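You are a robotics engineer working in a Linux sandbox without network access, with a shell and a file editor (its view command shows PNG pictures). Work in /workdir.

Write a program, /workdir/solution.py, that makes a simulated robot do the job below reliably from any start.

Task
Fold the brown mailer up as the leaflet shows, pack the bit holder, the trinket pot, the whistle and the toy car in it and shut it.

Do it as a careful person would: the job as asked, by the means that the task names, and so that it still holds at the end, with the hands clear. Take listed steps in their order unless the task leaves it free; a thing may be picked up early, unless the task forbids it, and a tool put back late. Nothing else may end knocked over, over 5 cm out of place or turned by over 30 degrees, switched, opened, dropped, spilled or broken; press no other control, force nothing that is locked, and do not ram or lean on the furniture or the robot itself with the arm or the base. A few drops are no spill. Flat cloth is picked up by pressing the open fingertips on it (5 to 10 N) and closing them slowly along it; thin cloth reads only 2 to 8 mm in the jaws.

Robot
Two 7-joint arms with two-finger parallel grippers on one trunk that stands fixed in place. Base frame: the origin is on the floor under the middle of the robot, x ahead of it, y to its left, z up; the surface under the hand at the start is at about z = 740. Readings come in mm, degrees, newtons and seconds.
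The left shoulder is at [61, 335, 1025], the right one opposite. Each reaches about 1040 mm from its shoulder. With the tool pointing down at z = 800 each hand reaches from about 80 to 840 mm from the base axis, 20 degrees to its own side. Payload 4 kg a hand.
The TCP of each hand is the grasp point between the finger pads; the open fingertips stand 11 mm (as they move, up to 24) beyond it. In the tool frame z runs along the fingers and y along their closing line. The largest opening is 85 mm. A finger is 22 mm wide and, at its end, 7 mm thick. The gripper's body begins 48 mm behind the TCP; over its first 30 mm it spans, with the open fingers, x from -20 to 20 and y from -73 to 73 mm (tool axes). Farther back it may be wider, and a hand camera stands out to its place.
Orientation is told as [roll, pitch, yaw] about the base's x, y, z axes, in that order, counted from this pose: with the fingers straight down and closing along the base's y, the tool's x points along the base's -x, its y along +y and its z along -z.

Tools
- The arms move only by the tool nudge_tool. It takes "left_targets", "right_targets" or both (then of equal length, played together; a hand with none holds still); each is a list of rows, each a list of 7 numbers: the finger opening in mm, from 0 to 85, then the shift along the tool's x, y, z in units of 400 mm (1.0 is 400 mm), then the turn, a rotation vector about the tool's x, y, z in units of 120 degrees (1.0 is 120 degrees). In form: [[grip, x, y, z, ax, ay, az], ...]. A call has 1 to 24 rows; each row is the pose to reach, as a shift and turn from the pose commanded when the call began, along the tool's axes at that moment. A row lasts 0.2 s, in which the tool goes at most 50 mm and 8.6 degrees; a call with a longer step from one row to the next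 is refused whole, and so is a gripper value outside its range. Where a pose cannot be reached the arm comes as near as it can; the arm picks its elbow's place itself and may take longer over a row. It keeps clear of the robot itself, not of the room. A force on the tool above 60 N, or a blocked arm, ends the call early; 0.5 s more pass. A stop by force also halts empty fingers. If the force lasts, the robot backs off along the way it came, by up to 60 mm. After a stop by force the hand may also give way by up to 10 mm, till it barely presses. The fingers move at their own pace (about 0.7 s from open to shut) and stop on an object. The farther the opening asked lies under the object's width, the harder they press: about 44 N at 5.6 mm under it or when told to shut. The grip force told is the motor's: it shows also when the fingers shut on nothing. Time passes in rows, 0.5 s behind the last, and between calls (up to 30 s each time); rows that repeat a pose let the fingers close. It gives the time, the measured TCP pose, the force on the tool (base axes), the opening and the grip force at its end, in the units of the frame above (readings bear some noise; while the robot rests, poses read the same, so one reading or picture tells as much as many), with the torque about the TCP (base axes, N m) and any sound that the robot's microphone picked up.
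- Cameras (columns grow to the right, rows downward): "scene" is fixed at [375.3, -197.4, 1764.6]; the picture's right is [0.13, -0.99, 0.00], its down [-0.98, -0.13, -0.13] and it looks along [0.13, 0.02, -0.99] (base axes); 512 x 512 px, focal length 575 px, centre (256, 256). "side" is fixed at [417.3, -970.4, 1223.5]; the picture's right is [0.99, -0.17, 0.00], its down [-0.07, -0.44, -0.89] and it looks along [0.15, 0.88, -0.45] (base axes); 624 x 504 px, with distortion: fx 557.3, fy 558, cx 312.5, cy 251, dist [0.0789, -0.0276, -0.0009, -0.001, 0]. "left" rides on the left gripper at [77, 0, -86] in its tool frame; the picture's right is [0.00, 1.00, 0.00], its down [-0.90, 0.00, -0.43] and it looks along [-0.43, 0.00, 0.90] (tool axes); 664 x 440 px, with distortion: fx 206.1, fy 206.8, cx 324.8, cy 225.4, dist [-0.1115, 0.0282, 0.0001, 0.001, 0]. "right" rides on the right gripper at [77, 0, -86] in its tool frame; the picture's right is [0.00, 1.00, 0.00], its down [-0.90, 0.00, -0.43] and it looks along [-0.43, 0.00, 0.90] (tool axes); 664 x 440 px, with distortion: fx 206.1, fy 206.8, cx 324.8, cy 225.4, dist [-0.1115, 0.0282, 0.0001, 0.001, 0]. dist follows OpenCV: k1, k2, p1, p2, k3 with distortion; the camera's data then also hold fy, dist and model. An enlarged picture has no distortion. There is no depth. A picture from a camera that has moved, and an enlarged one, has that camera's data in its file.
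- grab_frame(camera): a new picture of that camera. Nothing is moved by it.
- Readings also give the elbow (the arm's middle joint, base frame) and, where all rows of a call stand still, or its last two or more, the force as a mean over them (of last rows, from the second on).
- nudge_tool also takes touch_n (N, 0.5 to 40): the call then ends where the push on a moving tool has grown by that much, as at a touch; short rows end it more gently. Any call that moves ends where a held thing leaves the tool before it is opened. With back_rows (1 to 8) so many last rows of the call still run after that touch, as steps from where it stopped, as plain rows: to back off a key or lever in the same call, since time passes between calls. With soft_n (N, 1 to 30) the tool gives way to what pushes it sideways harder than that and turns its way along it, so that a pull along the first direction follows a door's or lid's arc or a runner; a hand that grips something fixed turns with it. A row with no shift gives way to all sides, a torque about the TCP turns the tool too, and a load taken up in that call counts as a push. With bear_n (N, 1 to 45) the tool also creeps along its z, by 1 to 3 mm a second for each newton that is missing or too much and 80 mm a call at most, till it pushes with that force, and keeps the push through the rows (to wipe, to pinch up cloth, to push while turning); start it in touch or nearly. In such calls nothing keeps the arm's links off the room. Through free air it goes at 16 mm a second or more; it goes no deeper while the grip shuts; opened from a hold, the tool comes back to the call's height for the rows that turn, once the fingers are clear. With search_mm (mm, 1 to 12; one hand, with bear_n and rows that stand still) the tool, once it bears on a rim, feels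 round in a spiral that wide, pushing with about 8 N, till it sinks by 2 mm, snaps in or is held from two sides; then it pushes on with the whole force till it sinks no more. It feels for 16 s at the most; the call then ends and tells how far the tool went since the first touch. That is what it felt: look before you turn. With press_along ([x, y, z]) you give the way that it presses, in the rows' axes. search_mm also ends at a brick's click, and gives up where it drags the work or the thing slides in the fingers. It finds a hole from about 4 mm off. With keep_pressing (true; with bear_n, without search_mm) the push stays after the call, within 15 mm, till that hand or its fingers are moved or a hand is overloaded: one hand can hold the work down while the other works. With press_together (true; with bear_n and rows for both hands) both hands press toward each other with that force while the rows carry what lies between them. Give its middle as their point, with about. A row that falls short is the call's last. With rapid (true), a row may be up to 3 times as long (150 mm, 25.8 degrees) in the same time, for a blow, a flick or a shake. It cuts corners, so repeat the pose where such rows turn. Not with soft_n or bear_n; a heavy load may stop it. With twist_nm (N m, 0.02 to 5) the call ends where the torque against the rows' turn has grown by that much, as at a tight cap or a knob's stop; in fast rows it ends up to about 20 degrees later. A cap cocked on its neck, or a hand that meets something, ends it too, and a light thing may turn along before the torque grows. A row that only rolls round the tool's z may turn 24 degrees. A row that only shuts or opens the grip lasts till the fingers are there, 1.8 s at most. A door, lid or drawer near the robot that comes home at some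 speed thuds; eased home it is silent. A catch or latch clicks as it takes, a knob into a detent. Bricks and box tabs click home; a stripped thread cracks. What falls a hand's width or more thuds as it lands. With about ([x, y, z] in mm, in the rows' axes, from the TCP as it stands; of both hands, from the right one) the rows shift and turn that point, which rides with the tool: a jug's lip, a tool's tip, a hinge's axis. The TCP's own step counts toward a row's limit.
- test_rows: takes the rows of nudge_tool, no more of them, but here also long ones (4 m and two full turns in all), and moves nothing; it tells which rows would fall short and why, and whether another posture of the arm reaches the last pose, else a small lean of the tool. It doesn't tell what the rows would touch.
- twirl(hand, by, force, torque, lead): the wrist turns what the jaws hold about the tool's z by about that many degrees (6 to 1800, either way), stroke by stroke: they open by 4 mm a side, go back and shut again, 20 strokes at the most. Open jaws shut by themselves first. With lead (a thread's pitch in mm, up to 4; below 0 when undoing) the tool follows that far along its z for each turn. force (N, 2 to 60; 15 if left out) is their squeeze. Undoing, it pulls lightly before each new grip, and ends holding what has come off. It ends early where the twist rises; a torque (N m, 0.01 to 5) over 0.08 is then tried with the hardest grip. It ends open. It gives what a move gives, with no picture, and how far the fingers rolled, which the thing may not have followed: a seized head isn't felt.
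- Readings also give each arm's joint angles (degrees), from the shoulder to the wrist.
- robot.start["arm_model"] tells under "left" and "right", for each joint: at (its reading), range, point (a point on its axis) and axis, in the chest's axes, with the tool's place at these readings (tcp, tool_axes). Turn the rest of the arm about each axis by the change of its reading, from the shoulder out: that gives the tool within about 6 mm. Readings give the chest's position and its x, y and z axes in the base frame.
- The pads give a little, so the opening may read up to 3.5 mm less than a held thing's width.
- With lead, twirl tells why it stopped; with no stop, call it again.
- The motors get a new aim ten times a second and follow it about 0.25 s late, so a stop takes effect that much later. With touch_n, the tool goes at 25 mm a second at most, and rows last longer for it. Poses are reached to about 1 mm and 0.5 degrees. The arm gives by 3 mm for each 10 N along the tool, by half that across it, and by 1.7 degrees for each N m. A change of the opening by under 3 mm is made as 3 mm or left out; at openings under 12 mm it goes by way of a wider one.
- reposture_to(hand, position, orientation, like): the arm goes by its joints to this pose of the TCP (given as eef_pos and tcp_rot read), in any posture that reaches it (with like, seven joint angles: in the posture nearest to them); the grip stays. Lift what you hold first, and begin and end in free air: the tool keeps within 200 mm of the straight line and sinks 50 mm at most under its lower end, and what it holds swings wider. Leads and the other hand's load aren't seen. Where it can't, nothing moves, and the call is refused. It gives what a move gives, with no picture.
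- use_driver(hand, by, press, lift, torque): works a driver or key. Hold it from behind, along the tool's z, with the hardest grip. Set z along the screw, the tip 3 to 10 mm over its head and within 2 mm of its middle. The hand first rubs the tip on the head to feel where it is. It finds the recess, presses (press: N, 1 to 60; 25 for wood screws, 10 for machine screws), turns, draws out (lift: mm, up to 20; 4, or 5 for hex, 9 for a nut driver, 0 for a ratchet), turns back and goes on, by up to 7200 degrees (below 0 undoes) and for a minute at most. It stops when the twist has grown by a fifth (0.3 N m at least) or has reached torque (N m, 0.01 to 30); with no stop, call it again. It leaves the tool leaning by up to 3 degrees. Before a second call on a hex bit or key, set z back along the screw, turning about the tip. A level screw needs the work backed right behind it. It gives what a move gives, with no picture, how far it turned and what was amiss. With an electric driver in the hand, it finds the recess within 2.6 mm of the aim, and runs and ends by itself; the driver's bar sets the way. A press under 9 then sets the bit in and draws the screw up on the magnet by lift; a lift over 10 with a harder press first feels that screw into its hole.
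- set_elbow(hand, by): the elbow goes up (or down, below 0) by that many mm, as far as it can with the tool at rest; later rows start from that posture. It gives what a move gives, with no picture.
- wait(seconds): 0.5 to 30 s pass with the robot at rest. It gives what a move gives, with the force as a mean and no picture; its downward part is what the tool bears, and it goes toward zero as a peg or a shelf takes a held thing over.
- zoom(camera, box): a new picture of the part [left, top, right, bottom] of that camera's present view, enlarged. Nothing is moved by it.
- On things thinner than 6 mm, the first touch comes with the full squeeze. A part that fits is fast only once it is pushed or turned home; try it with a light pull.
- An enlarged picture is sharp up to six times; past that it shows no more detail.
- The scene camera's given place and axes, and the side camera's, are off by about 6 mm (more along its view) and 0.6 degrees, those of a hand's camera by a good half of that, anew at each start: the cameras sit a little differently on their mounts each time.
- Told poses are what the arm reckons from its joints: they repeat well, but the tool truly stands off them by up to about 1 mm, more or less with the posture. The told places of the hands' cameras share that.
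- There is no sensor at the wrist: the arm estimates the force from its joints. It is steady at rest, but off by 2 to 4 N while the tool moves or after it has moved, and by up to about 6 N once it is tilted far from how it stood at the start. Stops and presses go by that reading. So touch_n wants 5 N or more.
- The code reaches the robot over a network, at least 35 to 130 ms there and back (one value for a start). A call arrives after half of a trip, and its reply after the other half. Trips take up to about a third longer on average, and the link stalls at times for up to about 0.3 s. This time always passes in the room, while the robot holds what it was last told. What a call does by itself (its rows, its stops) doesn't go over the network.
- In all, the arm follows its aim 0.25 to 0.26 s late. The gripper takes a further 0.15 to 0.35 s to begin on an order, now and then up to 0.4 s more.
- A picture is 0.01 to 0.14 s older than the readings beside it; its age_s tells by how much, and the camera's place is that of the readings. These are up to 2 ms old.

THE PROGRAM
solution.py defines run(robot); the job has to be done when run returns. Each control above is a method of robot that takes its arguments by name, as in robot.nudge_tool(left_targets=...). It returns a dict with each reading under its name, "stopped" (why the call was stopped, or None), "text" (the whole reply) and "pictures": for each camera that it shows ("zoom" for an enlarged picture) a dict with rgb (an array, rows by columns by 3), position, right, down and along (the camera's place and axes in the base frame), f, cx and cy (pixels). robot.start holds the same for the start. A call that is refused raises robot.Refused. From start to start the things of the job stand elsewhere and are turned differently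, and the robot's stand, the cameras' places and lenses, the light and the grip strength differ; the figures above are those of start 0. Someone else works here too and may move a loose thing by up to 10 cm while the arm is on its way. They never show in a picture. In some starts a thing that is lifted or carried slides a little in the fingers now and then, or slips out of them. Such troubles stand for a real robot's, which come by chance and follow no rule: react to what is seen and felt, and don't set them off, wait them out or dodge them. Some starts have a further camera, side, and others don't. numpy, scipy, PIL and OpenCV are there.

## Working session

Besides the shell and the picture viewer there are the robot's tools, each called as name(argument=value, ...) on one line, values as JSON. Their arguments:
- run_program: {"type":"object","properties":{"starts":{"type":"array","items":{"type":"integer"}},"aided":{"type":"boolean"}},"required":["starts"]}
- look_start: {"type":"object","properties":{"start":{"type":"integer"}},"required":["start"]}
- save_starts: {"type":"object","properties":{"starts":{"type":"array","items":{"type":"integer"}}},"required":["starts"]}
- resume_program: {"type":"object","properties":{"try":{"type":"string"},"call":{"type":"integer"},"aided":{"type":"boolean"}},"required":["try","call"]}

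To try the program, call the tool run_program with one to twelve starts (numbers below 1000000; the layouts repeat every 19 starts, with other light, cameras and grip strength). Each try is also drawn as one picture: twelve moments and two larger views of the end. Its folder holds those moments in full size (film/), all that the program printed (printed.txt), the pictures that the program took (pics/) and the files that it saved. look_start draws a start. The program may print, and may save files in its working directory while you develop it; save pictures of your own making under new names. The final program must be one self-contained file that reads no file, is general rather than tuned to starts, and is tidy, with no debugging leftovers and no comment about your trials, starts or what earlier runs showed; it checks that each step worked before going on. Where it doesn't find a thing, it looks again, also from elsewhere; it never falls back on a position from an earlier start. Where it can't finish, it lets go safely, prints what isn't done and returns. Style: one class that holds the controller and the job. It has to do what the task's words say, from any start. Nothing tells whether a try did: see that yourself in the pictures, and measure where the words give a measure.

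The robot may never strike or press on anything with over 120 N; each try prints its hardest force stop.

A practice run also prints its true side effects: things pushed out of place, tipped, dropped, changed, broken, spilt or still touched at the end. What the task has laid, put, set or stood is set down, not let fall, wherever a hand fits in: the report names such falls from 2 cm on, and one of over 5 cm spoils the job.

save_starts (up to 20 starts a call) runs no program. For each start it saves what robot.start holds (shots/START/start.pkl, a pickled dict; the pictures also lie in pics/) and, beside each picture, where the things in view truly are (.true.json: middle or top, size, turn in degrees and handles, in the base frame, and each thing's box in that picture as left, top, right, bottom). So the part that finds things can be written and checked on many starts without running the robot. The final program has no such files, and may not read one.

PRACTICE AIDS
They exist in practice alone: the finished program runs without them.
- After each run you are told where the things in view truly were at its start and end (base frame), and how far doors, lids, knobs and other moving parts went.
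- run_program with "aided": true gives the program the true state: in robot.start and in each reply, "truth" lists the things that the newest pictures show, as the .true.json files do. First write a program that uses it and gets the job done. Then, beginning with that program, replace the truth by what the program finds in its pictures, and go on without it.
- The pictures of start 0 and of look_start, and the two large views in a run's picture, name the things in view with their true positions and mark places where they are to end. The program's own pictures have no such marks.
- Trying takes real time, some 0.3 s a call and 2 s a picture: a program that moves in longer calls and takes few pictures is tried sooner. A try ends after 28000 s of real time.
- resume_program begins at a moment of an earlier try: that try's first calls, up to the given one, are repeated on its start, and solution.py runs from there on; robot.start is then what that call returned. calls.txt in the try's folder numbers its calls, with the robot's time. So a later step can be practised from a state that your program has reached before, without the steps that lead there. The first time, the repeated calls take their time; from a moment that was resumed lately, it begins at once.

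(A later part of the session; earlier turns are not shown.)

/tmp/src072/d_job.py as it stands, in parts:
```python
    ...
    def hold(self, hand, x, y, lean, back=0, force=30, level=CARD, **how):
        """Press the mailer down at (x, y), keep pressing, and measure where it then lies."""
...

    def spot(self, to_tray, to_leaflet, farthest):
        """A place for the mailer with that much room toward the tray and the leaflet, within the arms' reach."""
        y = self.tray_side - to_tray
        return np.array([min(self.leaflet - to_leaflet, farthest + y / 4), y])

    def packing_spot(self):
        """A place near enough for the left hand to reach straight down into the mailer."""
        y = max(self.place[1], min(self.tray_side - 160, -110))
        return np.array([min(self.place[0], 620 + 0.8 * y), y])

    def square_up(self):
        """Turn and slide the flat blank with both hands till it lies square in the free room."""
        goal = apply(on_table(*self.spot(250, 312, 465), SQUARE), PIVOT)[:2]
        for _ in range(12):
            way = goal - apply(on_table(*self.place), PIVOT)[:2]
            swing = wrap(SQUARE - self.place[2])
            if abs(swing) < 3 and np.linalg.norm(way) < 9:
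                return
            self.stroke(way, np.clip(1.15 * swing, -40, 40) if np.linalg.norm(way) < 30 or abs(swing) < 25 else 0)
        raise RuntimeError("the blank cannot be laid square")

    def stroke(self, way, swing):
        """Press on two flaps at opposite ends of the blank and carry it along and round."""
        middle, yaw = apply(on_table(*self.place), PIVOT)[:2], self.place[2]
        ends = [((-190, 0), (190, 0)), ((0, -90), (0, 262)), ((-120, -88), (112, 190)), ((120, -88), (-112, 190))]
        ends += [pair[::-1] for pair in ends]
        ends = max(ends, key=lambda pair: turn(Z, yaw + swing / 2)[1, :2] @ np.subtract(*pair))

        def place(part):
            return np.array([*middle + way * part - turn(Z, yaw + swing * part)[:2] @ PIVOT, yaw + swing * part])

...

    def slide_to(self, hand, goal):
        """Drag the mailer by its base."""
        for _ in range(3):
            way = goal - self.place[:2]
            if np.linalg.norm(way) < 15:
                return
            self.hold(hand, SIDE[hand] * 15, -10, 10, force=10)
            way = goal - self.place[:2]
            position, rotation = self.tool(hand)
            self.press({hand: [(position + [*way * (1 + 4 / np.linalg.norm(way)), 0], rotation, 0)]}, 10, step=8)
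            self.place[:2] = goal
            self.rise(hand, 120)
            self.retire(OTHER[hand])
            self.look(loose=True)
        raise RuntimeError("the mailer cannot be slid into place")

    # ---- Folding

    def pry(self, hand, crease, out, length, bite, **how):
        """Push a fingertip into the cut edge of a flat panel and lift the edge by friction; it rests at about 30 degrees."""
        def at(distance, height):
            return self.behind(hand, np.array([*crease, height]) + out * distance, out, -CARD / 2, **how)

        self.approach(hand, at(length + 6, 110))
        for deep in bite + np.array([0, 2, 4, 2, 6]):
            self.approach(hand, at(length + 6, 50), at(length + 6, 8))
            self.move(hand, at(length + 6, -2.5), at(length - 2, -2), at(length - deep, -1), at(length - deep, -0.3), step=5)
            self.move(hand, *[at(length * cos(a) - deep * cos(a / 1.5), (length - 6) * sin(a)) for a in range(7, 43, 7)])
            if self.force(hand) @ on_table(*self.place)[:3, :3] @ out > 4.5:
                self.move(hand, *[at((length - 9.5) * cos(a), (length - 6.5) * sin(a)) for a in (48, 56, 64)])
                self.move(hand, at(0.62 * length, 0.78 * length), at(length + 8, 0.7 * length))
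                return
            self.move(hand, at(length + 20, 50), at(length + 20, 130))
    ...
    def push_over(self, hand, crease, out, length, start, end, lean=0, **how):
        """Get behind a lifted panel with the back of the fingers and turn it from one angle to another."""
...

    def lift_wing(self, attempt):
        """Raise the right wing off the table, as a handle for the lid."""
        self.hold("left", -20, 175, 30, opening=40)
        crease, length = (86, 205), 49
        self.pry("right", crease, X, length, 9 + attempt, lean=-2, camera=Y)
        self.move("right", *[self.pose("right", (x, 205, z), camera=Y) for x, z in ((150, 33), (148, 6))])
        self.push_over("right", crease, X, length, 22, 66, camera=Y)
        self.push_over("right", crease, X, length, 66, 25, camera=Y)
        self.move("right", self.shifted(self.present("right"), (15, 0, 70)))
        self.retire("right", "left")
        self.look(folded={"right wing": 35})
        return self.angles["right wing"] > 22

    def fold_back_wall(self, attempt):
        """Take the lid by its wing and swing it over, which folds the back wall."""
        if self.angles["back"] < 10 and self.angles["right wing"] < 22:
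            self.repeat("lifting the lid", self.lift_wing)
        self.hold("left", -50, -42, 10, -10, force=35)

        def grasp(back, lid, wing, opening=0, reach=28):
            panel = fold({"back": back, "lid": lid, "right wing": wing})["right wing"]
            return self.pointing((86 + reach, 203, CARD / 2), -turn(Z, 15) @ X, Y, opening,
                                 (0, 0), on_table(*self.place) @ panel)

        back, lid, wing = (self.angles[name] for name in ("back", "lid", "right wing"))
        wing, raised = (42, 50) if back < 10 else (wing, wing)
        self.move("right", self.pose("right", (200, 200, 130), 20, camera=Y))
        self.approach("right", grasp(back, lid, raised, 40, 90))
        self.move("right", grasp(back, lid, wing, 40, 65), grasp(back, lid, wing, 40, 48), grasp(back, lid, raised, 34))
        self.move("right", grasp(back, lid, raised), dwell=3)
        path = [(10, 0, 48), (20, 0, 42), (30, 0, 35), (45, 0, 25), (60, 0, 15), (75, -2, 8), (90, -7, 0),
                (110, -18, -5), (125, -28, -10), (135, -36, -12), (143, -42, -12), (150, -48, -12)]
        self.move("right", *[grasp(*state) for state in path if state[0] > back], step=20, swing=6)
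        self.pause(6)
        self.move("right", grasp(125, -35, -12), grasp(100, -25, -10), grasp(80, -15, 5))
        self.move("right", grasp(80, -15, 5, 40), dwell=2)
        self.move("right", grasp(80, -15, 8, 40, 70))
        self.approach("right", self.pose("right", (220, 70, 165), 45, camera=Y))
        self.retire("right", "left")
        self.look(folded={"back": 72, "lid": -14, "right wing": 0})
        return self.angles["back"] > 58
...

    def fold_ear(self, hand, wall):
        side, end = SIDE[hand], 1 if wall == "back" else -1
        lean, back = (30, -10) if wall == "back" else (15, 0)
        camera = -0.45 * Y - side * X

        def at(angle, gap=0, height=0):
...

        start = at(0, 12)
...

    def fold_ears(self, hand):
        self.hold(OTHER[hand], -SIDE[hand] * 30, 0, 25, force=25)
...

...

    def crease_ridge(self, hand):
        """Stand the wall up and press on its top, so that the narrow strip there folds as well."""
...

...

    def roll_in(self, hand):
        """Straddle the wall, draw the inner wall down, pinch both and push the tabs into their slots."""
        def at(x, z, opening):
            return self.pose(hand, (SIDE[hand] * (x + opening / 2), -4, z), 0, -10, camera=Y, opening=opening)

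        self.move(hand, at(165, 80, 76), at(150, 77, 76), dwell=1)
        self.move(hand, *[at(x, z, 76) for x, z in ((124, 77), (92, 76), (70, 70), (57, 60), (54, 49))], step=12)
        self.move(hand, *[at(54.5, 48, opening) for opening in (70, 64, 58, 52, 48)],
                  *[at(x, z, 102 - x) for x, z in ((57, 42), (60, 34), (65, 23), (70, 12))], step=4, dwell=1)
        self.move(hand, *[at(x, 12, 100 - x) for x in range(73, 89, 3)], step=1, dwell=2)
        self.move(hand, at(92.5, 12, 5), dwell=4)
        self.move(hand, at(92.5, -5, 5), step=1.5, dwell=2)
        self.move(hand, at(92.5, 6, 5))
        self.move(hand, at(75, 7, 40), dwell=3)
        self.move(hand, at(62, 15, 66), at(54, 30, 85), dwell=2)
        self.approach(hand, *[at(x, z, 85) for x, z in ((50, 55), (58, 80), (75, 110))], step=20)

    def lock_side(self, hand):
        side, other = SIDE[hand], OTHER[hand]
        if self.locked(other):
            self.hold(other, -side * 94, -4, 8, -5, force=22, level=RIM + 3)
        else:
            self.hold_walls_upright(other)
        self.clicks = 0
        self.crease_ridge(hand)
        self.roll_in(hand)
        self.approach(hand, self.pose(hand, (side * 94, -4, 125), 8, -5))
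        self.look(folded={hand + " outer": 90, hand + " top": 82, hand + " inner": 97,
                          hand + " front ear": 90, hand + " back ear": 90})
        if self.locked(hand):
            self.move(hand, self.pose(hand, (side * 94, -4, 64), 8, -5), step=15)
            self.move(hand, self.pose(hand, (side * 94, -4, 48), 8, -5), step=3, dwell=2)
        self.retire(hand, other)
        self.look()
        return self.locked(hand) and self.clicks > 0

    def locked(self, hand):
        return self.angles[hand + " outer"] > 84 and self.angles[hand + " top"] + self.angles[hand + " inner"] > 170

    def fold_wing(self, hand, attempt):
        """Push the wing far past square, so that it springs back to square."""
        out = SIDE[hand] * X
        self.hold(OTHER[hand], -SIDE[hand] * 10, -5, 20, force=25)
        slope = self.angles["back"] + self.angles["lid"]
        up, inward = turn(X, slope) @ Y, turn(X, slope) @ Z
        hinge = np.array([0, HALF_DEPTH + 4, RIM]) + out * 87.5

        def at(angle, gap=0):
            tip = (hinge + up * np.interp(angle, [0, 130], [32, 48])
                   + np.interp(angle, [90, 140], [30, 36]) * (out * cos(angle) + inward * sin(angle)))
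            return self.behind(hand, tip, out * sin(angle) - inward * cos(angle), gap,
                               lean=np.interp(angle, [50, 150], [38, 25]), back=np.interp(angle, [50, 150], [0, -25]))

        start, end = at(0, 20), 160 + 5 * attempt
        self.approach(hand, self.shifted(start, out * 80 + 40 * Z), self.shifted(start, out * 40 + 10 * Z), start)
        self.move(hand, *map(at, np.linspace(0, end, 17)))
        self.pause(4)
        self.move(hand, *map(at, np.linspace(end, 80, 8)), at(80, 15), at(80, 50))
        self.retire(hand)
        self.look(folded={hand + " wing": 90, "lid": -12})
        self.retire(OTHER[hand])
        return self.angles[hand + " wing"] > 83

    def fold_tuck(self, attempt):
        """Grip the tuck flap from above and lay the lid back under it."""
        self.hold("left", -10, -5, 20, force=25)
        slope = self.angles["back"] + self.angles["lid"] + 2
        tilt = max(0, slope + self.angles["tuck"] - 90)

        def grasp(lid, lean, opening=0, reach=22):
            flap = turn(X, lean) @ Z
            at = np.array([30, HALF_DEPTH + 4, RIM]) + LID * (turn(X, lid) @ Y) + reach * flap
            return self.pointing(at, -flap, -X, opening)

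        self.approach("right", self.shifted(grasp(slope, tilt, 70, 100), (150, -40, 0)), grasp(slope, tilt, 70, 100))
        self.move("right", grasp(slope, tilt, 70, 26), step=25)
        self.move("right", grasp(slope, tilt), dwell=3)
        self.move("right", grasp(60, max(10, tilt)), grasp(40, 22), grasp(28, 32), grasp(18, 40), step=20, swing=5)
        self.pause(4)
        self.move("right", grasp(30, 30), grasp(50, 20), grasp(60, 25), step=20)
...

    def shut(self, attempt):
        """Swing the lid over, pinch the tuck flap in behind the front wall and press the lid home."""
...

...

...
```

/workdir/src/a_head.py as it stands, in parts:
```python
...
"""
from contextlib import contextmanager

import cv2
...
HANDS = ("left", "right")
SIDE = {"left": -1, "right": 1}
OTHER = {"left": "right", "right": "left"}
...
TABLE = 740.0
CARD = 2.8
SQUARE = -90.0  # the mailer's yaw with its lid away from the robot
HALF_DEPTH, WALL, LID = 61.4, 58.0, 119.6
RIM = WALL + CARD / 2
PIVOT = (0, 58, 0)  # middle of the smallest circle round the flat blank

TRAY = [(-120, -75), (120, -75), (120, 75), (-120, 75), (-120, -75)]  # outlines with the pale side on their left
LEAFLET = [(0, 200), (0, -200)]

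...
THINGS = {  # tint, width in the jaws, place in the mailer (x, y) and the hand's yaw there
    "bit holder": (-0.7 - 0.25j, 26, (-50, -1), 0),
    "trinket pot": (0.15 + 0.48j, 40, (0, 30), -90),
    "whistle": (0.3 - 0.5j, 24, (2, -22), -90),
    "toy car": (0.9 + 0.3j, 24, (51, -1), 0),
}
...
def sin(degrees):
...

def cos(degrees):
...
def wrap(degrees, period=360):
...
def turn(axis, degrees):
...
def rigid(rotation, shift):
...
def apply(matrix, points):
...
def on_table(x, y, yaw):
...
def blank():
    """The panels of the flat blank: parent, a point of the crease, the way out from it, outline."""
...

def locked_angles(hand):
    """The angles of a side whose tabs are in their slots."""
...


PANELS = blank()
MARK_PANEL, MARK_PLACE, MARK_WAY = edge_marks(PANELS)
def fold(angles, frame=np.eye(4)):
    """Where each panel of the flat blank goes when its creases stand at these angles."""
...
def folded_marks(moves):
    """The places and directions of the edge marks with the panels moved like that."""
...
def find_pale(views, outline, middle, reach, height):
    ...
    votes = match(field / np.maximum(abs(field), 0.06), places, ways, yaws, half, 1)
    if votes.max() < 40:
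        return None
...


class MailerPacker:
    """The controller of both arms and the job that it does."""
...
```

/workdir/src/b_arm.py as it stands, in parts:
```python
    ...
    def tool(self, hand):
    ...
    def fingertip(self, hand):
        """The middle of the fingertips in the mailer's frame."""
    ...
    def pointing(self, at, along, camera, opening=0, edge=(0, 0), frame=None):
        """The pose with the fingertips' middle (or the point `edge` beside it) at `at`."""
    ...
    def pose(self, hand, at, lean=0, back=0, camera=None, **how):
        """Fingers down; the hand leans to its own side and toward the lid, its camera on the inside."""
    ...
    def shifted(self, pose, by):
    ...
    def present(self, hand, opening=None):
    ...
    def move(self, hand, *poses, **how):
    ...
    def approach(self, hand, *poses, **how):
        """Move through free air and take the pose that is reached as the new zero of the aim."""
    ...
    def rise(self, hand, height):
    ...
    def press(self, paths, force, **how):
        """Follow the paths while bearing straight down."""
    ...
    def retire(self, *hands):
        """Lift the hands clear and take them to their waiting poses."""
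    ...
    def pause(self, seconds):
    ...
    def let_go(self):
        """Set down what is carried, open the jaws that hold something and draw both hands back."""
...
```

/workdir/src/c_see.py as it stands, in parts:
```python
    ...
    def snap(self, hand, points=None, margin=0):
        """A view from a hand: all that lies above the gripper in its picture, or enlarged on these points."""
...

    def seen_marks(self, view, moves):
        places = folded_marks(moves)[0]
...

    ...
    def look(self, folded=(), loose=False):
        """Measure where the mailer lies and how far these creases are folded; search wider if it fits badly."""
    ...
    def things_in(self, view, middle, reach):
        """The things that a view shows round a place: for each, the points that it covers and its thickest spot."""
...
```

View /workdir/pics/m.png

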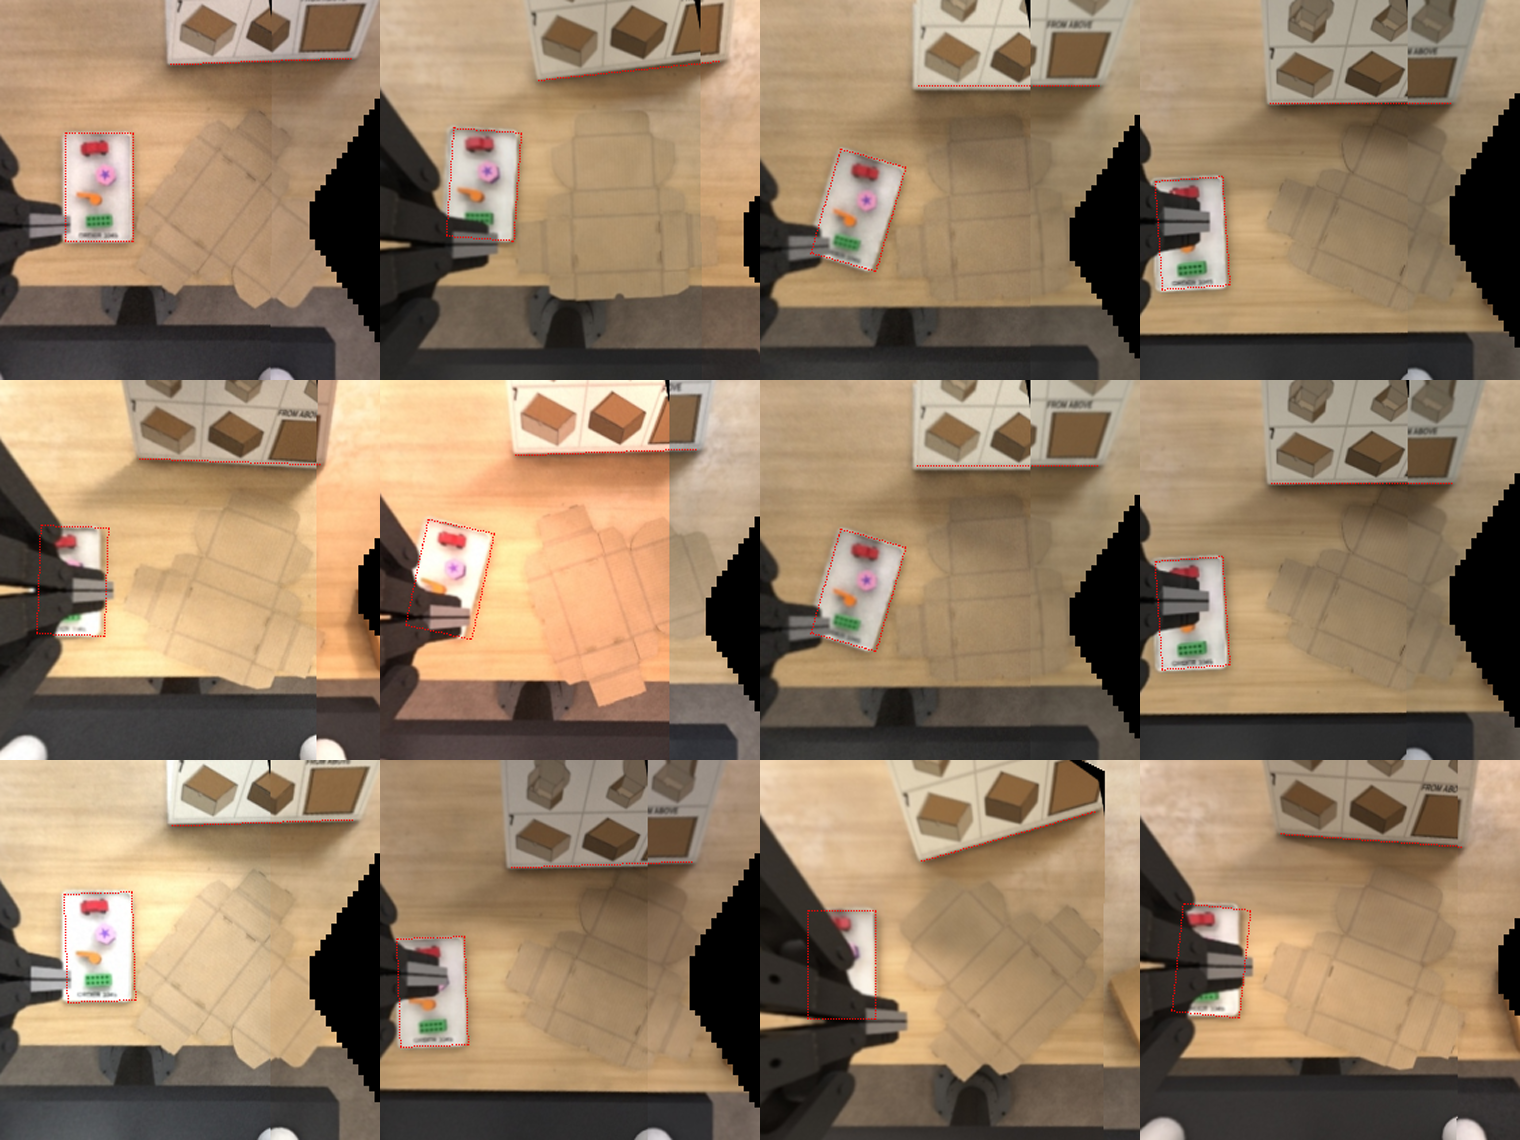

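```bash
cd /workdir; sed -i 's/if votes.max() < 40:/if votes.max() < 70:/' src/a_head.py; python3 - <<'E'
p='/workdir/src/d_job.py'; s=open(p).read()
def rep(a,b,n=1):
    global s
    assert s.count(a)>=1,a
    s=s.replace(a,b) if n==0 else s.replace(a,b,n)
def between(a,b,new):
    global s
    i=s.index(a); j=s.index(b,i) if b else len(s); s=s[:i]+new+s[j:]

between('    def spot(self','    def stroke(','''    def spot(self, to_tray, to_leaflet, farthest):
        """A place for the mailer with that much room toward the tray and the leaflet, within the arms' reach."""
        y = self.tray[:, 1].min() - to_tray
        behind = self.leaflet[np.argsort(abs(self.leaflet[:, 1] - y))[:100], 0].min()
        return np.array([min(behind - to_leaflet, farthest + y / 4), y])

    def packing_spot(self):
        """A place near enough for the left hand to reach straight down into the mailer."""
        y = max(self.place[1], min(self.tray[:, 1].min() - 165, -110))
        return np.array([min(self.place[0], 620 + 0.8 * y), y])

    def square_up(self, _):
        """Turn and slide the flat blank with both hands till it lies square in the free room."""
        goal = apply(on_table(*self.spot(250, 330, 465), SQUARE), PIVOT)[:2]
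        for _ in range(10):
            way = goal - apply(on_table(*self.place), PIVOT)[:2]
            swing = wrap(SQUARE - self.place[2])
            if abs(swing) < 3 and np.linalg.norm(way) < 9:
                return True
            self.stroke(way, np.clip(1.15 * swing, -40, 40) if np.linalg.norm(way) < 30 or abs(swing) < 25 else 0)
        return False

''')
between('    def slide_to(','    # ---- Folding','''    def slide_to(self, goal):
        """Drag the mailer by its base."""
        if np.linalg.norm(goal - self.place[:2]) > 15:
            self.hold("left", -15, -10, 10, force=10)
            way = goal - self.place[:2]
            position, rotation = self.tool("left")
            self.press({"left": [(position + [*way * (1 + 4 / np.linalg.norm(way)), 0], rotation, 0)]}, 10, step=8)
            self.place = np.array([*goal, self.place[2]])
            self.rise("left", 120)
            self.retire("right")
            self.look(loose=True)
        return np.linalg.norm(goal - self.place[:2]) <= 15

''')
rep('''    # ---- Folding

''','''    # ---- Folding

    @contextmanager
    def folding(self, hand, folded, lookout=None):
        """After the moves of a fold, even if they were cut short, take the hands off and measure its creases."""
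        try:
            yield
        except (RuntimeError, self.robot.Refused) as trouble:
            print("A move was cut short:", trouble)
            self.let_go()
        self.retire(hand, OTHER[hand])
        if lookout:
            self.approach(hand, self.pose(hand, *lookout))
        self.look(folded)

''')
between('    def lift_wing','    def fold_ear(','''    def lift_wing(self, attempt):
        """Raise the right wing off the table, as a handle for the lid."""
        crease, length = (86, 205), 49
        with self.folding("right", {"right wing": 35}):
            self.hold("left", -20, 175, 30, opening=40)
            self.pry("right", crease, X, length, 9 + attempt, lean=-2, camera=Y)
            self.move("right", *[self.pose("right", (x, 205, z), camera=Y) for x, z in ((150, 33), (148, 6))])
            self.push_over("right", crease, X, length, 22, 66, camera=Y)
            self.push_over("right", crease, X, length, 66, 25, camera=Y)
            self.move("right", self.shifted(self.present("right"), (15, 0, 70)))
        return self.angles["right wing"] > 22

    def fold_back_wall(self, attempt):
        """Take the lid by its wing and swing it over, which folds the back wall."""
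        def grasp(back, lid, wing, opening=0, reach=28):
            panel = fold({"back": back, "lid": lid, "right wing": wing}, on_table(*self.place))["right wing"]
            return self.pointing((86 + reach, 203, CARD / 2), -turn(Z, 15) @ X, Y, opening, frame=panel)

        if self.angles["back"] < 10 and self.angles["right wing"] <= 22 and not self.lift_wing(attempt):
            return False
        with self.folding("right", {"back": 72, "lid": -14, "right wing": 0}):
            self.hold("left", -50, -42, 10, -10, force=35)
            back, lid, wing = (self.angles[name] for name in ("back", "lid", "right wing"))
            wing, raised = (42, 50) if back < 10 else (wing, wing)
            self.move("right", self.pose("right", (200, 200, 130), 20, camera=Y))
            self.approach("right", grasp(back, lid, raised, 40, 90))
            self.move("right", grasp(back, lid, wing, 40, 65), grasp(back, lid, wing, 40, 48), grasp(back, lid, raised, 34))
            self.move("right", grasp(back, lid, raised), dwell=3)
            path = [(10, 0, 48), (20, 0, 42), (30, 0, 35), (45, 0, 25), (60, 0, 15), (75, -2, 8), (90, -7, 0),
                    (110, -18, -5), (125, -28, -10), (135, -36, -12), (143, -42, -12), (150, -48, -12)]
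            self.move("right", *[grasp(*state) for state in path if state[0] > back], step=20, swing=6)
            self.pause(6)
            self.move("right", grasp(125, -35, -12), grasp(100, -25, -10), grasp(80, -15, 5))
            self.move("right", grasp(80, -15, 5, 40), dwell=2)
            self.move("right", grasp(80, -15, 8, 40, 70))
            self.approach("right", self.pose("right", (220, 70, 165), 45, camera=Y))
        return self.angles["back"] > 58

    def fold_front_wall(self, attempt):
        crease, outside = (45, -HALF_DEPTH), -HALF_DEPTH - WALL - 15
        with self.folding("right", {"front": 75}):
            self.hold("left", -15, 15, 30, force=38)
            if self.angles["front"] < 20:
                self.pry("right", (30, -HALF_DEPTH), -Y, WALL, 14 + attempt, back=2)
            else:
                self.move("right", self.pose("right", (45, outside, 110)))
            self.move("right", *[self.pose("right", (45, outside, z)) for z in (40, 8)])
            self.push_over("right", crease, -Y, WALL, 22, 134, lean=25)
            self.pause(6)
            self.push_over("right", crease, -Y, WALL, 134, 60, lean=25)
            self.move("right", self.shifted(self.present("right"), (40, -10, 70)))
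        return self.angles["front"] > 58

''')
between('    def fold_ears(','    def crease_ridge','''    def fold_ears(self, hand, _):
        ears = {wall: f"{hand} {wall} ear" for wall in ("front", "back") if self.angles[f"{hand} {wall} ear"] <= 58}
        with self.folding(hand, dict.fromkeys(ears.values(), 74)):
            self.hold(OTHER[hand], -SIDE[hand] * 30, 0, 25, force=25)
            for wall in ears:
                self.fold_ear(hand, wall)
        return all(self.angles[ear] > 58 for ear in ears.values())

    def raise_side(self, hand, attempt):
        """Lift the side flap by its edge, get under it and stand the outer wall up."""
        def at(x, z, lean):
            return self.pose(hand, (SIDE[hand] * x, 0, z), lean, edge=(11, 0))

        with self.folding(hand, side_angles(hand, 52, 5, 31)):
            self.hold(OTHER[hand], -SIDE[hand] * 40, 0, 20)
            if self.angles[hand + " outer"] + self.angles[hand + " inner"] < 20:
                self.pry(hand, (SIDE[hand] * 156.2, 0), SIDE[hand] * X, 62.5, 9 + attempt, lean=-2)
            else:
                self.move(hand, at(226, 130, 10))
            self.move(hand, at(226, 38, 10), at(222, 18, 30))
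            self.move(hand, at(195, 18, 30), at(180, 24, 30), at(170, 36, 30), at(155, 56, 30), step=10)
            self.move(hand, at(135, 72, 25), at(115, 81, 20), at(90, 83, 15), at(70, 78, 10), at(55, 72, 10), step=12)
            self.pause(3)
            self.move(hand, at(90, 92, 10), at(130, 92, 10), at(175, 95, 10), at(195, 130, 10))
        return self.angles[hand + " outer"] > 35

    def hold_walls_upright(self, hand):
        """Press on both ears of a side with open fingers, which draws the front and back walls up."""
        def at(opening, z):
            return self.pose(hand, (SIDE[hand] * 104, 0, z), opening=opening)

        self.retire(OTHER[hand])
        for _ in range(2):
            self.approach(hand, at(85, 135))
            self.look()
            if np.hypot(*(self.fingertip(hand)[:2] - (SIDE[hand] * 104, 0))) < 15:
                break
        self.move(hand, at(85, 69), step=25)
        for opening, z in ((85, 61), (71, 58), (58, 55.5)):
            self.move(hand, at(opening, z), dwell=1)
        for _ in range(3):
            z += 1.2 * (53.3 - self.fingertip(hand)[2])
            self.move(hand, at(55, z), dwell=1)
        sprung = {name: self.angles[name] for name in (hand + " outer", "front", "back")}
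        self.angles = {**self.angles, hand + " outer": 28, "front": 86, "back": 86}
        self.look()
        self.angles.update(sprung)

''')
between('    def roll_in(','    def fold_wing(','''    def roll_in(self, hand):
        """Straddle the wall, draw the inner wall down, pinch both and push the tabs into their slots."""
        def at(x, z, opening):
            return self.pose(hand, (SIDE[hand] * (x + opening / 2), -4, z), 0, -10, camera=Y, opening=opening)

        self.move(hand, at(165, 100, 60), at(165, 80, 60), at(150, 77, 60), dwell=1)
        self.move(hand, *[at(x, z, 60) for x, z in ((124, 77), (92, 76), (70, 70), (57, 63), (55, 55))], step=12)
        self.move(hand, at(61, 53, 48), dwell=3)
        self.move(hand, at(55, 50, 48), *[at(x, z, 102 - x) for x, z in ((57, 42), (60, 34), (65, 23), (70, 12))],
                  step=4, dwell=1)
        if self.opening(hand) < 40:
            self.move(hand, *[at(x, 12, 100 - x) for x in range(73, 89, 3)], step=1, dwell=2)
            self.move(hand, at(92.5, 12, 5), dwell=4)
        if self.opening(hand) > 15:
            raise RuntimeError("the inner wall is caught in the jaws")
        self.move(hand, at(92.5, -5, 5), step=1.5, dwell=2)
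        self.move(hand, at(92.5, 6, 5))
        self.move(hand, at(75, 7, 40), dwell=3)
        self.move(hand, at(62, 15, 66), at(54, 30, 85), dwell=2)
        self.approach(hand, *[at(x, z, 85) for x, z in ((50, 55), (58, 80), (75, 110))], step=20)

    def lock_side(self, hand, _):
        """Fold the inner wall down over the ears and press its tabs home."""
        def on_ridge(z):
            return self.pose(hand, (SIDE[hand] * 94, -4, z), 8, -5)

        other = OTHER[hand]
        with self.folding(hand, side_angles(hand, *LOCKED)):
            if self.locked(other):
                self.hold(other, SIDE[other] * 94, -4, 8, -5, force=22, level=RIM + 3)
            else:
                self.hold_walls_upright(other)
            self.clicks = 0
            if self.angles[hand + " top"] < 35:
                self.crease_ridge(hand)
            self.angles.update(side_angles(hand, *SPRUNG))
            self.roll_in(hand)
            self.retire(hand)
            self.angles.update({f"{hand} {wall} ear": 87 for wall in ("front", "back")})
            self.look(side_angles(hand, *LOCKED))
            if self.locked(hand):
                self.approach(hand, on_ridge(125))
                self.move(hand, on_ridge(64), step=15)
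                self.move(hand, on_ridge(48), step=3, dwell=2)
        if self.locked(hand):
            self.angles.update(side_angles(hand, *LOCKED), front=88, back=88)
        return self.locked(hand) and self.clicks > 0

''')
between('    def fold_wing(','    def shut(','''    def fold_wing(self, hand, attempt):
        """Push the wing far past square, so that it springs back to square."""
        out = SIDE[hand] * X

        def at(angle, gap=0):
            lid = turn(X, self.lid_slope())
            up, inward = lid @ Y, lid @ Z
            tip = (np.array([0, HALF_DEPTH + 4, RIM]) + out * 87.5 + up * np.interp(angle, [0, 130], [32, 48])
                   + np.interp(angle, [90, 140], [30, 36]) * (out * cos(angle) + inward * sin(angle)))
            return self.behind(hand, tip, out * sin(angle) - inward * cos(angle), gap,
                               lean=np.interp(angle, [50, 150], [38, 25]), back=np.interp(angle, [50, 150], [0, -25]))

        with self.folding(hand, {hand + " wing": 90, "lid": -12}):
            self.hold(OTHER[hand], -SIDE[hand] * 10, -5, 20, force=25)
            start, end = at(0, 20), 160 + 4 * attempt
            self.approach(hand, self.shifted(start, out * 80 + 40 * Z), self.shifted(start, out * 40 + 10 * Z), start)
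            self.move(hand, *map(at, np.linspace(0, end, 17)))
            self.pause(4)
            self.move(hand, *map(at, np.linspace(end, 80, 8)), at(80, 15), at(80, 50))
        return self.angles[hand + " wing"] > 83

    def fold_tuck(self, _):
        """Grip the tuck flap from above and lay the lid back under it."""
        def grasp(lid, lean, opening=0, reach=22):
            flap = turn(X, lean) @ Z
            at = np.array([30, HALF_DEPTH + 4, RIM]) + LID * (turn(X, lid) @ Y) + reach * flap
            return self.pointing(at, -flap, -X, opening)

        with self.folding("right", {"lid": -32, "tuck": 57}, lookout=((210, 50, 220), 40)):
            self.hold("left", -10, -5, 20, force=25)
            slope = self.lid_slope() + 2
            tilt = max(0, slope + self.angles["tuck"] - 90)
            self.approach("right", self.shifted(grasp(slope, tilt, 70, 100), (150, -40, 0)), grasp(slope, tilt, 70, 100))
            self.move("right", grasp(slope, tilt, 70, 26), step=25)
            self.move("right", grasp(slope, tilt), dwell=3)
            self.move("right", grasp(60, max(10, tilt)), grasp(40, 22), grasp(28, 32), grasp(18, 40), step=20, swing=5)
            self.pause(4)
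            self.move("right", grasp(30, 30), grasp(50, 20), grasp(60, 25), step=20)
            self.move("right", grasp(60, 25, 40), dwell=2)
            self.move("right", grasp(60, 25, 40, 90), self.shifted(grasp(60, 15, 40, 90), (170, -40, 0)))
        self.retire("right")
        return self.angles["tuck"] > 42

''')
between('    def shut(',None,'''    def shut(self, _):
        """Swing the lid over, pinch the tuck flap in behind the front wall and press the lid home."""
        hinge = np.array([28, HALF_DEPTH, RIM])

        def way(angle):
            return turn(X, angle) @ Y

        def far_finger(at, lean, opening):
            return self.pointing(at - way(lean) * opening / 2, -way(90 + lean), -X, opening)

        def on_lid(angle, reach=95):
            return hinge + reach * way(angle) + CARD / 2 * way(angle - 90)

        def draw(angle, opening=85):
            return far_finger(on_lid(angle) if angle >= 90 else hinge + LID * way(angle) + [0, CARD / 2, -20], 0, opening)

        def pinch(angle, tuck, lean=20, reach=28):
            near = hinge + LID * way(angle) + reach * way(angle + tuck) + CARD / 2 * way(angle + tuck - 90)
            opening = (on_lid(angle) - near) @ way(angle - 90) / (way(lean) @ way(angle - 90))
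            return far_finger(near + opening * way(lean), lean, opening)

        with self.folding("right", {"lid": 90, "tuck": 88}):
            self.move("left", self.pose("left", (-200, -30, 160), 10, camera=Y))
            self.hold("left", -100, -10, 25, force=25, level=RIM + 2, camera=-X)
            slope = self.lid_slope()
            above = far_finger(hinge + [0, max(LID * cos(slope) + 27, -10), 190], 0, 85)
            self.approach("right", self.shifted(above, (170, -40, 0)), above)
            if slope < 155:
                self.move("right", self.shifted(above, (LID * sin(slope) - 212) * Z), step=25)
                self.move("right", *[draw(a) for a in (55, 65, 75, *range(90, 151, 10)) if a > slope - 5], step=15)
                self.move("right", draw(150, 60), dwell=3)
                for stage in ([(150, 60, 0), (150, 70, 5), (150, 80, 10)], [(150, 90, 15), (150, 103), (150, 118)],
                              [(155, 118), (159, 116), (163, 112, 20, 25)]):
                    self.move("right", *[pinch(*state) for state in stage], step=5, swing=4, dwell=2)
                self.move("right", far_finger(on_lid(164, 82), 15, 52), far_finger(on_lid(165, 85), 8, 52), step=5, swing=4)
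            else:
                self.move("right", far_finger(on_lid(150, 88), 0, 52), step=25)
            self.move("right", *[far_finger(on_lid(angle, 88), 0, 52) for angle in (167, 177, 184)], step=5, swing=4, dwell=2)
            self.rise("right", 70)
        return self.lid_slope() > 176 and self.angles["tuck"] > 75

    # ---- Packing

    def over(self, frame, z, opening):
        """The left hand straight above the origin of a frame, closing along its y."""
        return self.pose("left", (0, 0, z), opening=opening, frame=frame)

    def go_over(self, frame, opening):
        """Take the left hand to a place by way of the mailer's left front corner, clear of the lid and its wings."""
        gate = rigid(frame[:3, :3], apply(on_table(*self.place), (-200, -25, 0)))
        ends = apply(np.linalg.inv(on_table(*self.place)), [self.aim["left"][0], frame[:3, 3]])
        path = [gate, frame] if ends[:, 0].max() > -195 else [frame]
        self.approach("left", *[self.over(stop, CARRY, opening) for stop in path], step=30)

    def best_grip(self, name, things):
        """The frame of a grip across a thing in which the gripper keeps clear of the others and of the mailer."""
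        points, spot = things[name]
        obstacles = np.vstack([folded_marks(fold(self.angles, on_table(*self.place)))[0]] + [
            np.insert(others[::12], 2, TABLE + 18, axis=1) for other, (others, _) in things.items() if other != name])
        half = THINGS[name][1] / 2 + 8

        def cost(yaw):
            frame = on_table(*spot, SQUARE + yaw)
            x, y, z = apply(np.linalg.inv(frame), obstacles).T
            fingers = (z > 8) & (abs(x) < 12 + 8 * (z > 40)) & (abs(y) < half + np.interp(z, [20, 90], [7, 45]))
            camera = (z > 85) & (abs(x - 55) < 60) & (abs(y) < 40)
            turned = 1 - self.aim["left"][1][:, 0] @ frame[:3, 0]
            return np.ptp(points @ frame[:2, 1]) + min(4, 0.3 * np.sum(fingers | camera)) + 2 * turned

        return on_table(*spot, SQUARE + min(np.arange(-90, 91, 2), key=cost))

    def aim_at(self, name):
        """Find a thing and stand over it with open jaws. Returns the frame of the grip and the thing's middle."""
        tray, opening = self.tray.mean(axis=0), THINGS[name][1] + 16
        beside = [apply(on_table(*self.place), (x, y, 0))[:2] for x, y in ((-130, -20), (-130, -120), (-200, 60))]
        for spot in (tray, *beside):
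            self.approach("left", self.pose("left", (-75, 0, 150), 10, opening=opening, frame=on_table(*spot, SQUARE)))
            things = self.things_in(self.snap("left"), spot - (0, 50), 240)
            if name not in things:
                continue
            frame = self.best_grip(name, things)
            self.go_over(frame, opening)
            for _ in range(4):
                things = self.things_in(self.snap("left", frame[None, :3, 3], 110), frame[:2, 3], 130)
                if name not in things:
                    break
                frame, before = self.best_grip(name, things), frame
                self.approach("left", self.over(frame, CARRY, opening))
                if np.linalg.norm(frame[:3, 3] - before[:3, 3]) < 4 and frame[:, 0] @ before[:, 0] > cos(10):
                    points = apply(np.linalg.inv(frame), np.insert(things[name][0], 2, TABLE, axis=1))
                    return frame, (points.min(axis=0) + points.max(axis=0)) / 2
            self.rise("left", 60)
        raise RuntimeError(f"the {name} is nowhere to be seen")

    def lower(self, frame, opening):
        """Go down till the fingers or their load touch."""
        self.move("left", self.over(frame, 42, opening), step=15)
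        self.move("left", self.over(frame, -4, opening), step=5, touch_n=8)

    def carry(self, name):
        """Pick a thing up and set it down in its place in the mailer."""
        _, width, (x, y), yaw = THINGS[name]
        frame, middle = self.aim_at(name)
        self.lower(frame, width + 16)
        floor = self.fingertip("left")[2]
        if floor > 14:
            raise RuntimeError(f"the fingers do not get down round the {name}")
        self.move("left", self.over(frame, floor + 4, width + 16))
        self.move("left", self.over(frame, floor + 4, 0), dwell=4)
        if abs(self.opening("left") - width) > 7:
            raise RuntimeError(f"the {name} is not in the jaws")
        self.carrying = True
        self.move("left", self.over(frame, CARRY, 0), step=30)
        slot = on_table(*self.place) @ rigid(turn(Z, yaw), (x, y, 0)) @ rigid(np.eye(3), (-middle[0], 0, 0))
        self.go_over(slot, 0)
        self.lower(slot, 0)
        self.carrying = False
        self.move("left", self.shifted(self.present("left", self.opening("left") + 9), Z), dwell=3)
        self.rise("left", CARRY - self.fingertip("left")[2])

    def packed(self):
        """Look into the mailer: how far each thing that lies in it is from its place."""
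        self.retire("left", "right")
        misses, into_mailer = {}, None
        views = self.look()
        into_mailer = np.linalg.inv(on_table(*self.place))
        sights = [item for view in views for item in self.things_in(view, self.place[:2], 120).items()]
        for name, (points, _) in sorted(sights, key=lambda sight: len(sight[1][0])):
            middle = apply(into_mailer, [*points.mean(axis=0), TABLE])[:2]
            if np.all(abs(middle) < (88, HALF_DEPTH)):
                misses[name] = np.linalg.norm(middle - THINGS[name][2])
        return misses

    def pack(self, attempt):
        """Pack whatever is missing; a thing that lies astray in the mailer is set right once."""
        misses = self.packed()
        for name in THINGS:
            for _ in range(2):
                if name in misses and (misses[name] < 18 or attempt > 0):
                    break
                try:
                    self.carry(name)
                except (RuntimeError, self.robot.Refused) as trouble:
                    print("A move was cut short:", trouble)
                    self.let_go()
                misses = self.packed()
        return len(misses) == len(THINGS)

    # ---- The job

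    def steps(self):
        """The steps in the leaflet's order. Each takes the number of the attempt and tells whether it has worked."""
        def slide(spot, *room):
            return "sliding the mailer into free room", lambda _: self.slide_to(spot(*room))

        yield "finding the blank, the tray and the leaflet", self.survey
        yield "laying the blank square", self.square_up
        yield "folding the back wall", self.fold_back_wall
        yield slide(self.spot, 262, 235, 555)
        yield "folding the front wall", self.fold_front_wall
        for hand in ("right", "left"):
            yield f"folding the {hand} ears", partial(self.fold_ears, hand)
        yield "raising the left outer wall", partial(self.raise_side, "left")
        yield slide(self.spot, 215, 235, 555)
        yield "raising the right outer wall", partial(self.raise_side, "right")
        for hand in HANDS:
            yield f"locking the {hand} inner wall", partial(self.lock_side, hand)
        yield slide(self.packing_spot)
        for hand in HANDS:
            yield f"folding the {hand} wing", partial(self.fold_wing, hand)
        yield "folding the tuck flap", self.fold_tuck
        yield "packing the four things", self.pack
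        yield "shutting the lid", self.shut

    def accomplish(self, what, step):
        """Do a step till its own check says that it has worked; after trouble, let go and find the mailer anew."""
        lost = False
        for attempt in range(4):
            try:
                if lost and step != self.survey:
                    self.retire(*HANDS)
                    self.look(loose=True)
                if step(attempt):
                    return True
                lost = False
            except (RuntimeError, self.robot.Refused) as trouble:
                print(f"Trouble in {what}: {trouble}")
                lost = True
                with suppress(RuntimeError, self.robot.Refused):
                    self.let_go()
        return False

    def work(self):
        steps = list(self.steps())
        for number, (what, step) in enumerate(steps):
            if not self.accomplish(what, step):
                print("Not done:", "; ".join(what for what, _ in steps[number:] if "sliding" not in what))
                return
        print("The mailer is folded, packed and shut.")


def run(robot):
    MailerPacker(robot).work()
''')
s=s.replace("        misses, into_mailer = {}, None\n        views = self.look()\n        into_mailer = np.linalg.inv(on_table(*self.place))","        views = self.look()\n        misses, into_mailer = {}, np.linalg.inv(on_table(*self.place))")
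open(p,'w').write(s)

p='/workdir/src/a_head.py'; s=open(p).read()
rep("from contextlib import contextmanager\n","from contextlib import contextmanager, suppress\nfrom functools import partial\n")
between('def locked_angles','PANELS = blank()','''def side_angles(hand, *angles):
    return {f"{hand} {name}": angle for name, angle in zip(("outer", "top", "inner"), angles)}


''')
rep("PIVOT = (0, 58, 0)  # middle of the smallest circle round the flat blank\n","""PIVOT = (0, 58, 0)  # middle of the smallest circle round the flat blank
LOCKED, SPRUNG = (89.5, 83, 96), (50, 46, 36)  # a side's three creases with its tabs in their slots, and let go
CARRY = 88.0  # height of the fingertips at which a thing clears the walls
""")
open(p,'w').write(s)
p='/workdir/src/c_see.py'; s=open(p).read()
rep("    def seen_marks(",'''    def locked(self, hand):
        return self.angles[hand + " outer"] > 83 and self.angles[hand + " top"] + self.angles[hand + " inner"] > 140

    def lid_slope(self):
        return self.angles["back"] + self.angles["lid"]

    def seen_marks(''')
open(p,'w').write(s)
E
cat dev/kin.py; cat dev/fake.py | head -60
```

```text
"""offline kinematic pass over layouts: python3 dev/kin.py K..."""
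import sys,os,json; sys.path.insert(0,'/workdir/dev')
from fake import *
os.makedirs('/tmp/kin',exist_ok=True); os.chdir('/tmp/kin')
g={}; exec(open('/workdir/solution.py').read(),g)
class F(Fake):
    def check(s,h,p):
        t=super().check(h,p); s.log[-1]+=(s.who.step,)
        if t: s.bad.setdefault((s.who.step,h),t[len(h)+14:])
        return ''
class Kin(g['Aided']):
    def keep(s,**k): pass
    def look(s,folded=None,**k):
        if s.tray is None:
            m=s.T['brown mailer']; s.place=np.array([*m['centre'][:2],m['yaw']],float)
            b,c=np.array(s.T['bit holder']['centre']),np.array(s.T['toy car']['centre']); s.tray=(b+c)[:2]/2-[5,0]; s.tray_side=s.tray[1]-82; s.leaflet=s.tray[0]+240
        s.angles.update(folded or {})
    def survey(s,a): return g['Aided'].survey(s,a)
    def call(s,c,**a):
        if c=='grab_frame': return {'pictures':{'left':{}}}
        return super().call(c,**a)
    def log(s,*a): pass
    def roll_in(s,h): super().roll_in(h); s.clicks=2
if os.environ.get('LIKE'): g['POSTURE']['left']=eval(os.environ['LIKE'])
for k in map(int,sys.argv[1:]):
    f=F(k); f.bad={}; s=Kin(f); f.who=s; s.work(); E={}; J={}
    for n,h,q,P,st in f.log:
        if h=='left' and P[3][0]>s.tray[0]-300: E[st]=max(E.get(st,-999),P[3][1]-s.tray[1])
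        J[h]=np.r_[np.minimum(J.get(h,np.r_[q,q])[:7],q),np.maximum(J.get(h,np.r_[q,q])[7:],q)]
    print(k,'t',int(f.t),'tray',s.tray,'elbow>120:',{a:int(b) for a,b in E.items() if b>120},'bad',f.bad)
"""kinematic stand-in: min-norm IK only, to check reach and elbow places offline"""
import sys,json,pickle,numpy as np
sys.path.insert(0,'/workdir/dev')
from fk import *
R0=np.diag([-1.,1,-1])
class Fake:
    class Refused(Exception): pass
    def __init__(s,k,truth=None):
        s.start=pickle.load(open(f'/workdir/shots/{k}/start.pkl','rb')); s.t=0; s.n=0; s.log=[]
        T={}
        for c in('scene','side','left','right'): T.update({x['name']:x for x in json.load(open(f'/workdir/shots/{k}/pics/000_{c}.true.json'))['things']})
        s.truth=list(T.values()); s.start['truth']=s.truth
        s.q={h:np.array(s.start[h+'_joint angles'],float) for h in('left','right')}; s.g={h:85 for h in s.q}
    def reply(s,text=''):
        r={'stopped':None,'text':text,'time_s':round(s.t,1),'pictures':{},'truth':s.truth}; s.n+=1
        for h,q in s.q.items():
            P,A,t,R=fk(h,q); r.update({h+'_eef_pos':t.tolist(),h+'_tcp_rot':Rot.from_matrix(R@R0).as_euler('xyz',degrees=True).tolist(),h+'_contact_force':[-6,-6*(1 if h=='right' else -1),0],h+'_width':s.g[h],h+'_joint angles':q.tolist(),h+'_elbow':P[3].round().tolist()})
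        return r
    def check(s,h,p):
        P,A,t,R=fk(h,s.q[h]); rg=np.array(M[h]['range']); q=s.q[h]; s.log.append((s.n,h,q.copy(),P))
        if np.linalg.norm(t-p)>2 or (q<rg[:,0]+3).any() or (q>rg[:,1]-3).any(): return f'{h} out of reach {q.round()}'
        return ''
    def nudge_tool(s,left_targets=None,right_targets=None,**k):
        text=''
        for h,rows in(('left',left_targets),('right',right_targets)):
            if rows is None: continue
            _,_,p,R=fk(h,s.q[h])
            for r in rows:
                t=p+R@np.array(r[1:4])*400; s.q[h]=ik(h,t,R@Rot.from_rotvec(np.radians(np.array(r[4:])*120)).as_matrix(),s.q[h]); s.g[h]=r[0]; text=text or s.check(h,t)
            n=len(rows)
        s.t+=0.2*n+0.6
        return s.reply(text)
    def reposture_to(s,hand,position,orientation,like):
        p=np.array(position); R=Rot.from_euler('xyz',orientation,degrees=True).as_matrix()@R0; q=ik(hand,p,R,like,200)
        for _ in range(30): q=ik(hand,p,R,q+0.3*(np.array(like)-q))
        if hand=='left': q=swivel(hand,q,-6)
        s.q[hand]=q; s.t+=4; return s.reply(s.check(hand,p))
    def wait(s,seconds): s.t+=seconds; return s.reply()
    def zoom(s,**k): return s.reply()
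    def grab_frame(s,**k): return s.reply()
if __name__=='__main__':
    g={}; exec(open('/workdir/solution.py').read(),g); f=Fake(int(sys.argv[1]))
    try: g['run'](f)
    finally:
        L=[(P[3][1],n,P[3].round()) for n,h,q,P in f.log if h=='left' and P[3][0]>200]
        if L: print('left elbow max',max(L,key=lambda x:x[0])[1:])
        print('time',f.t,'calls',f.n)
```

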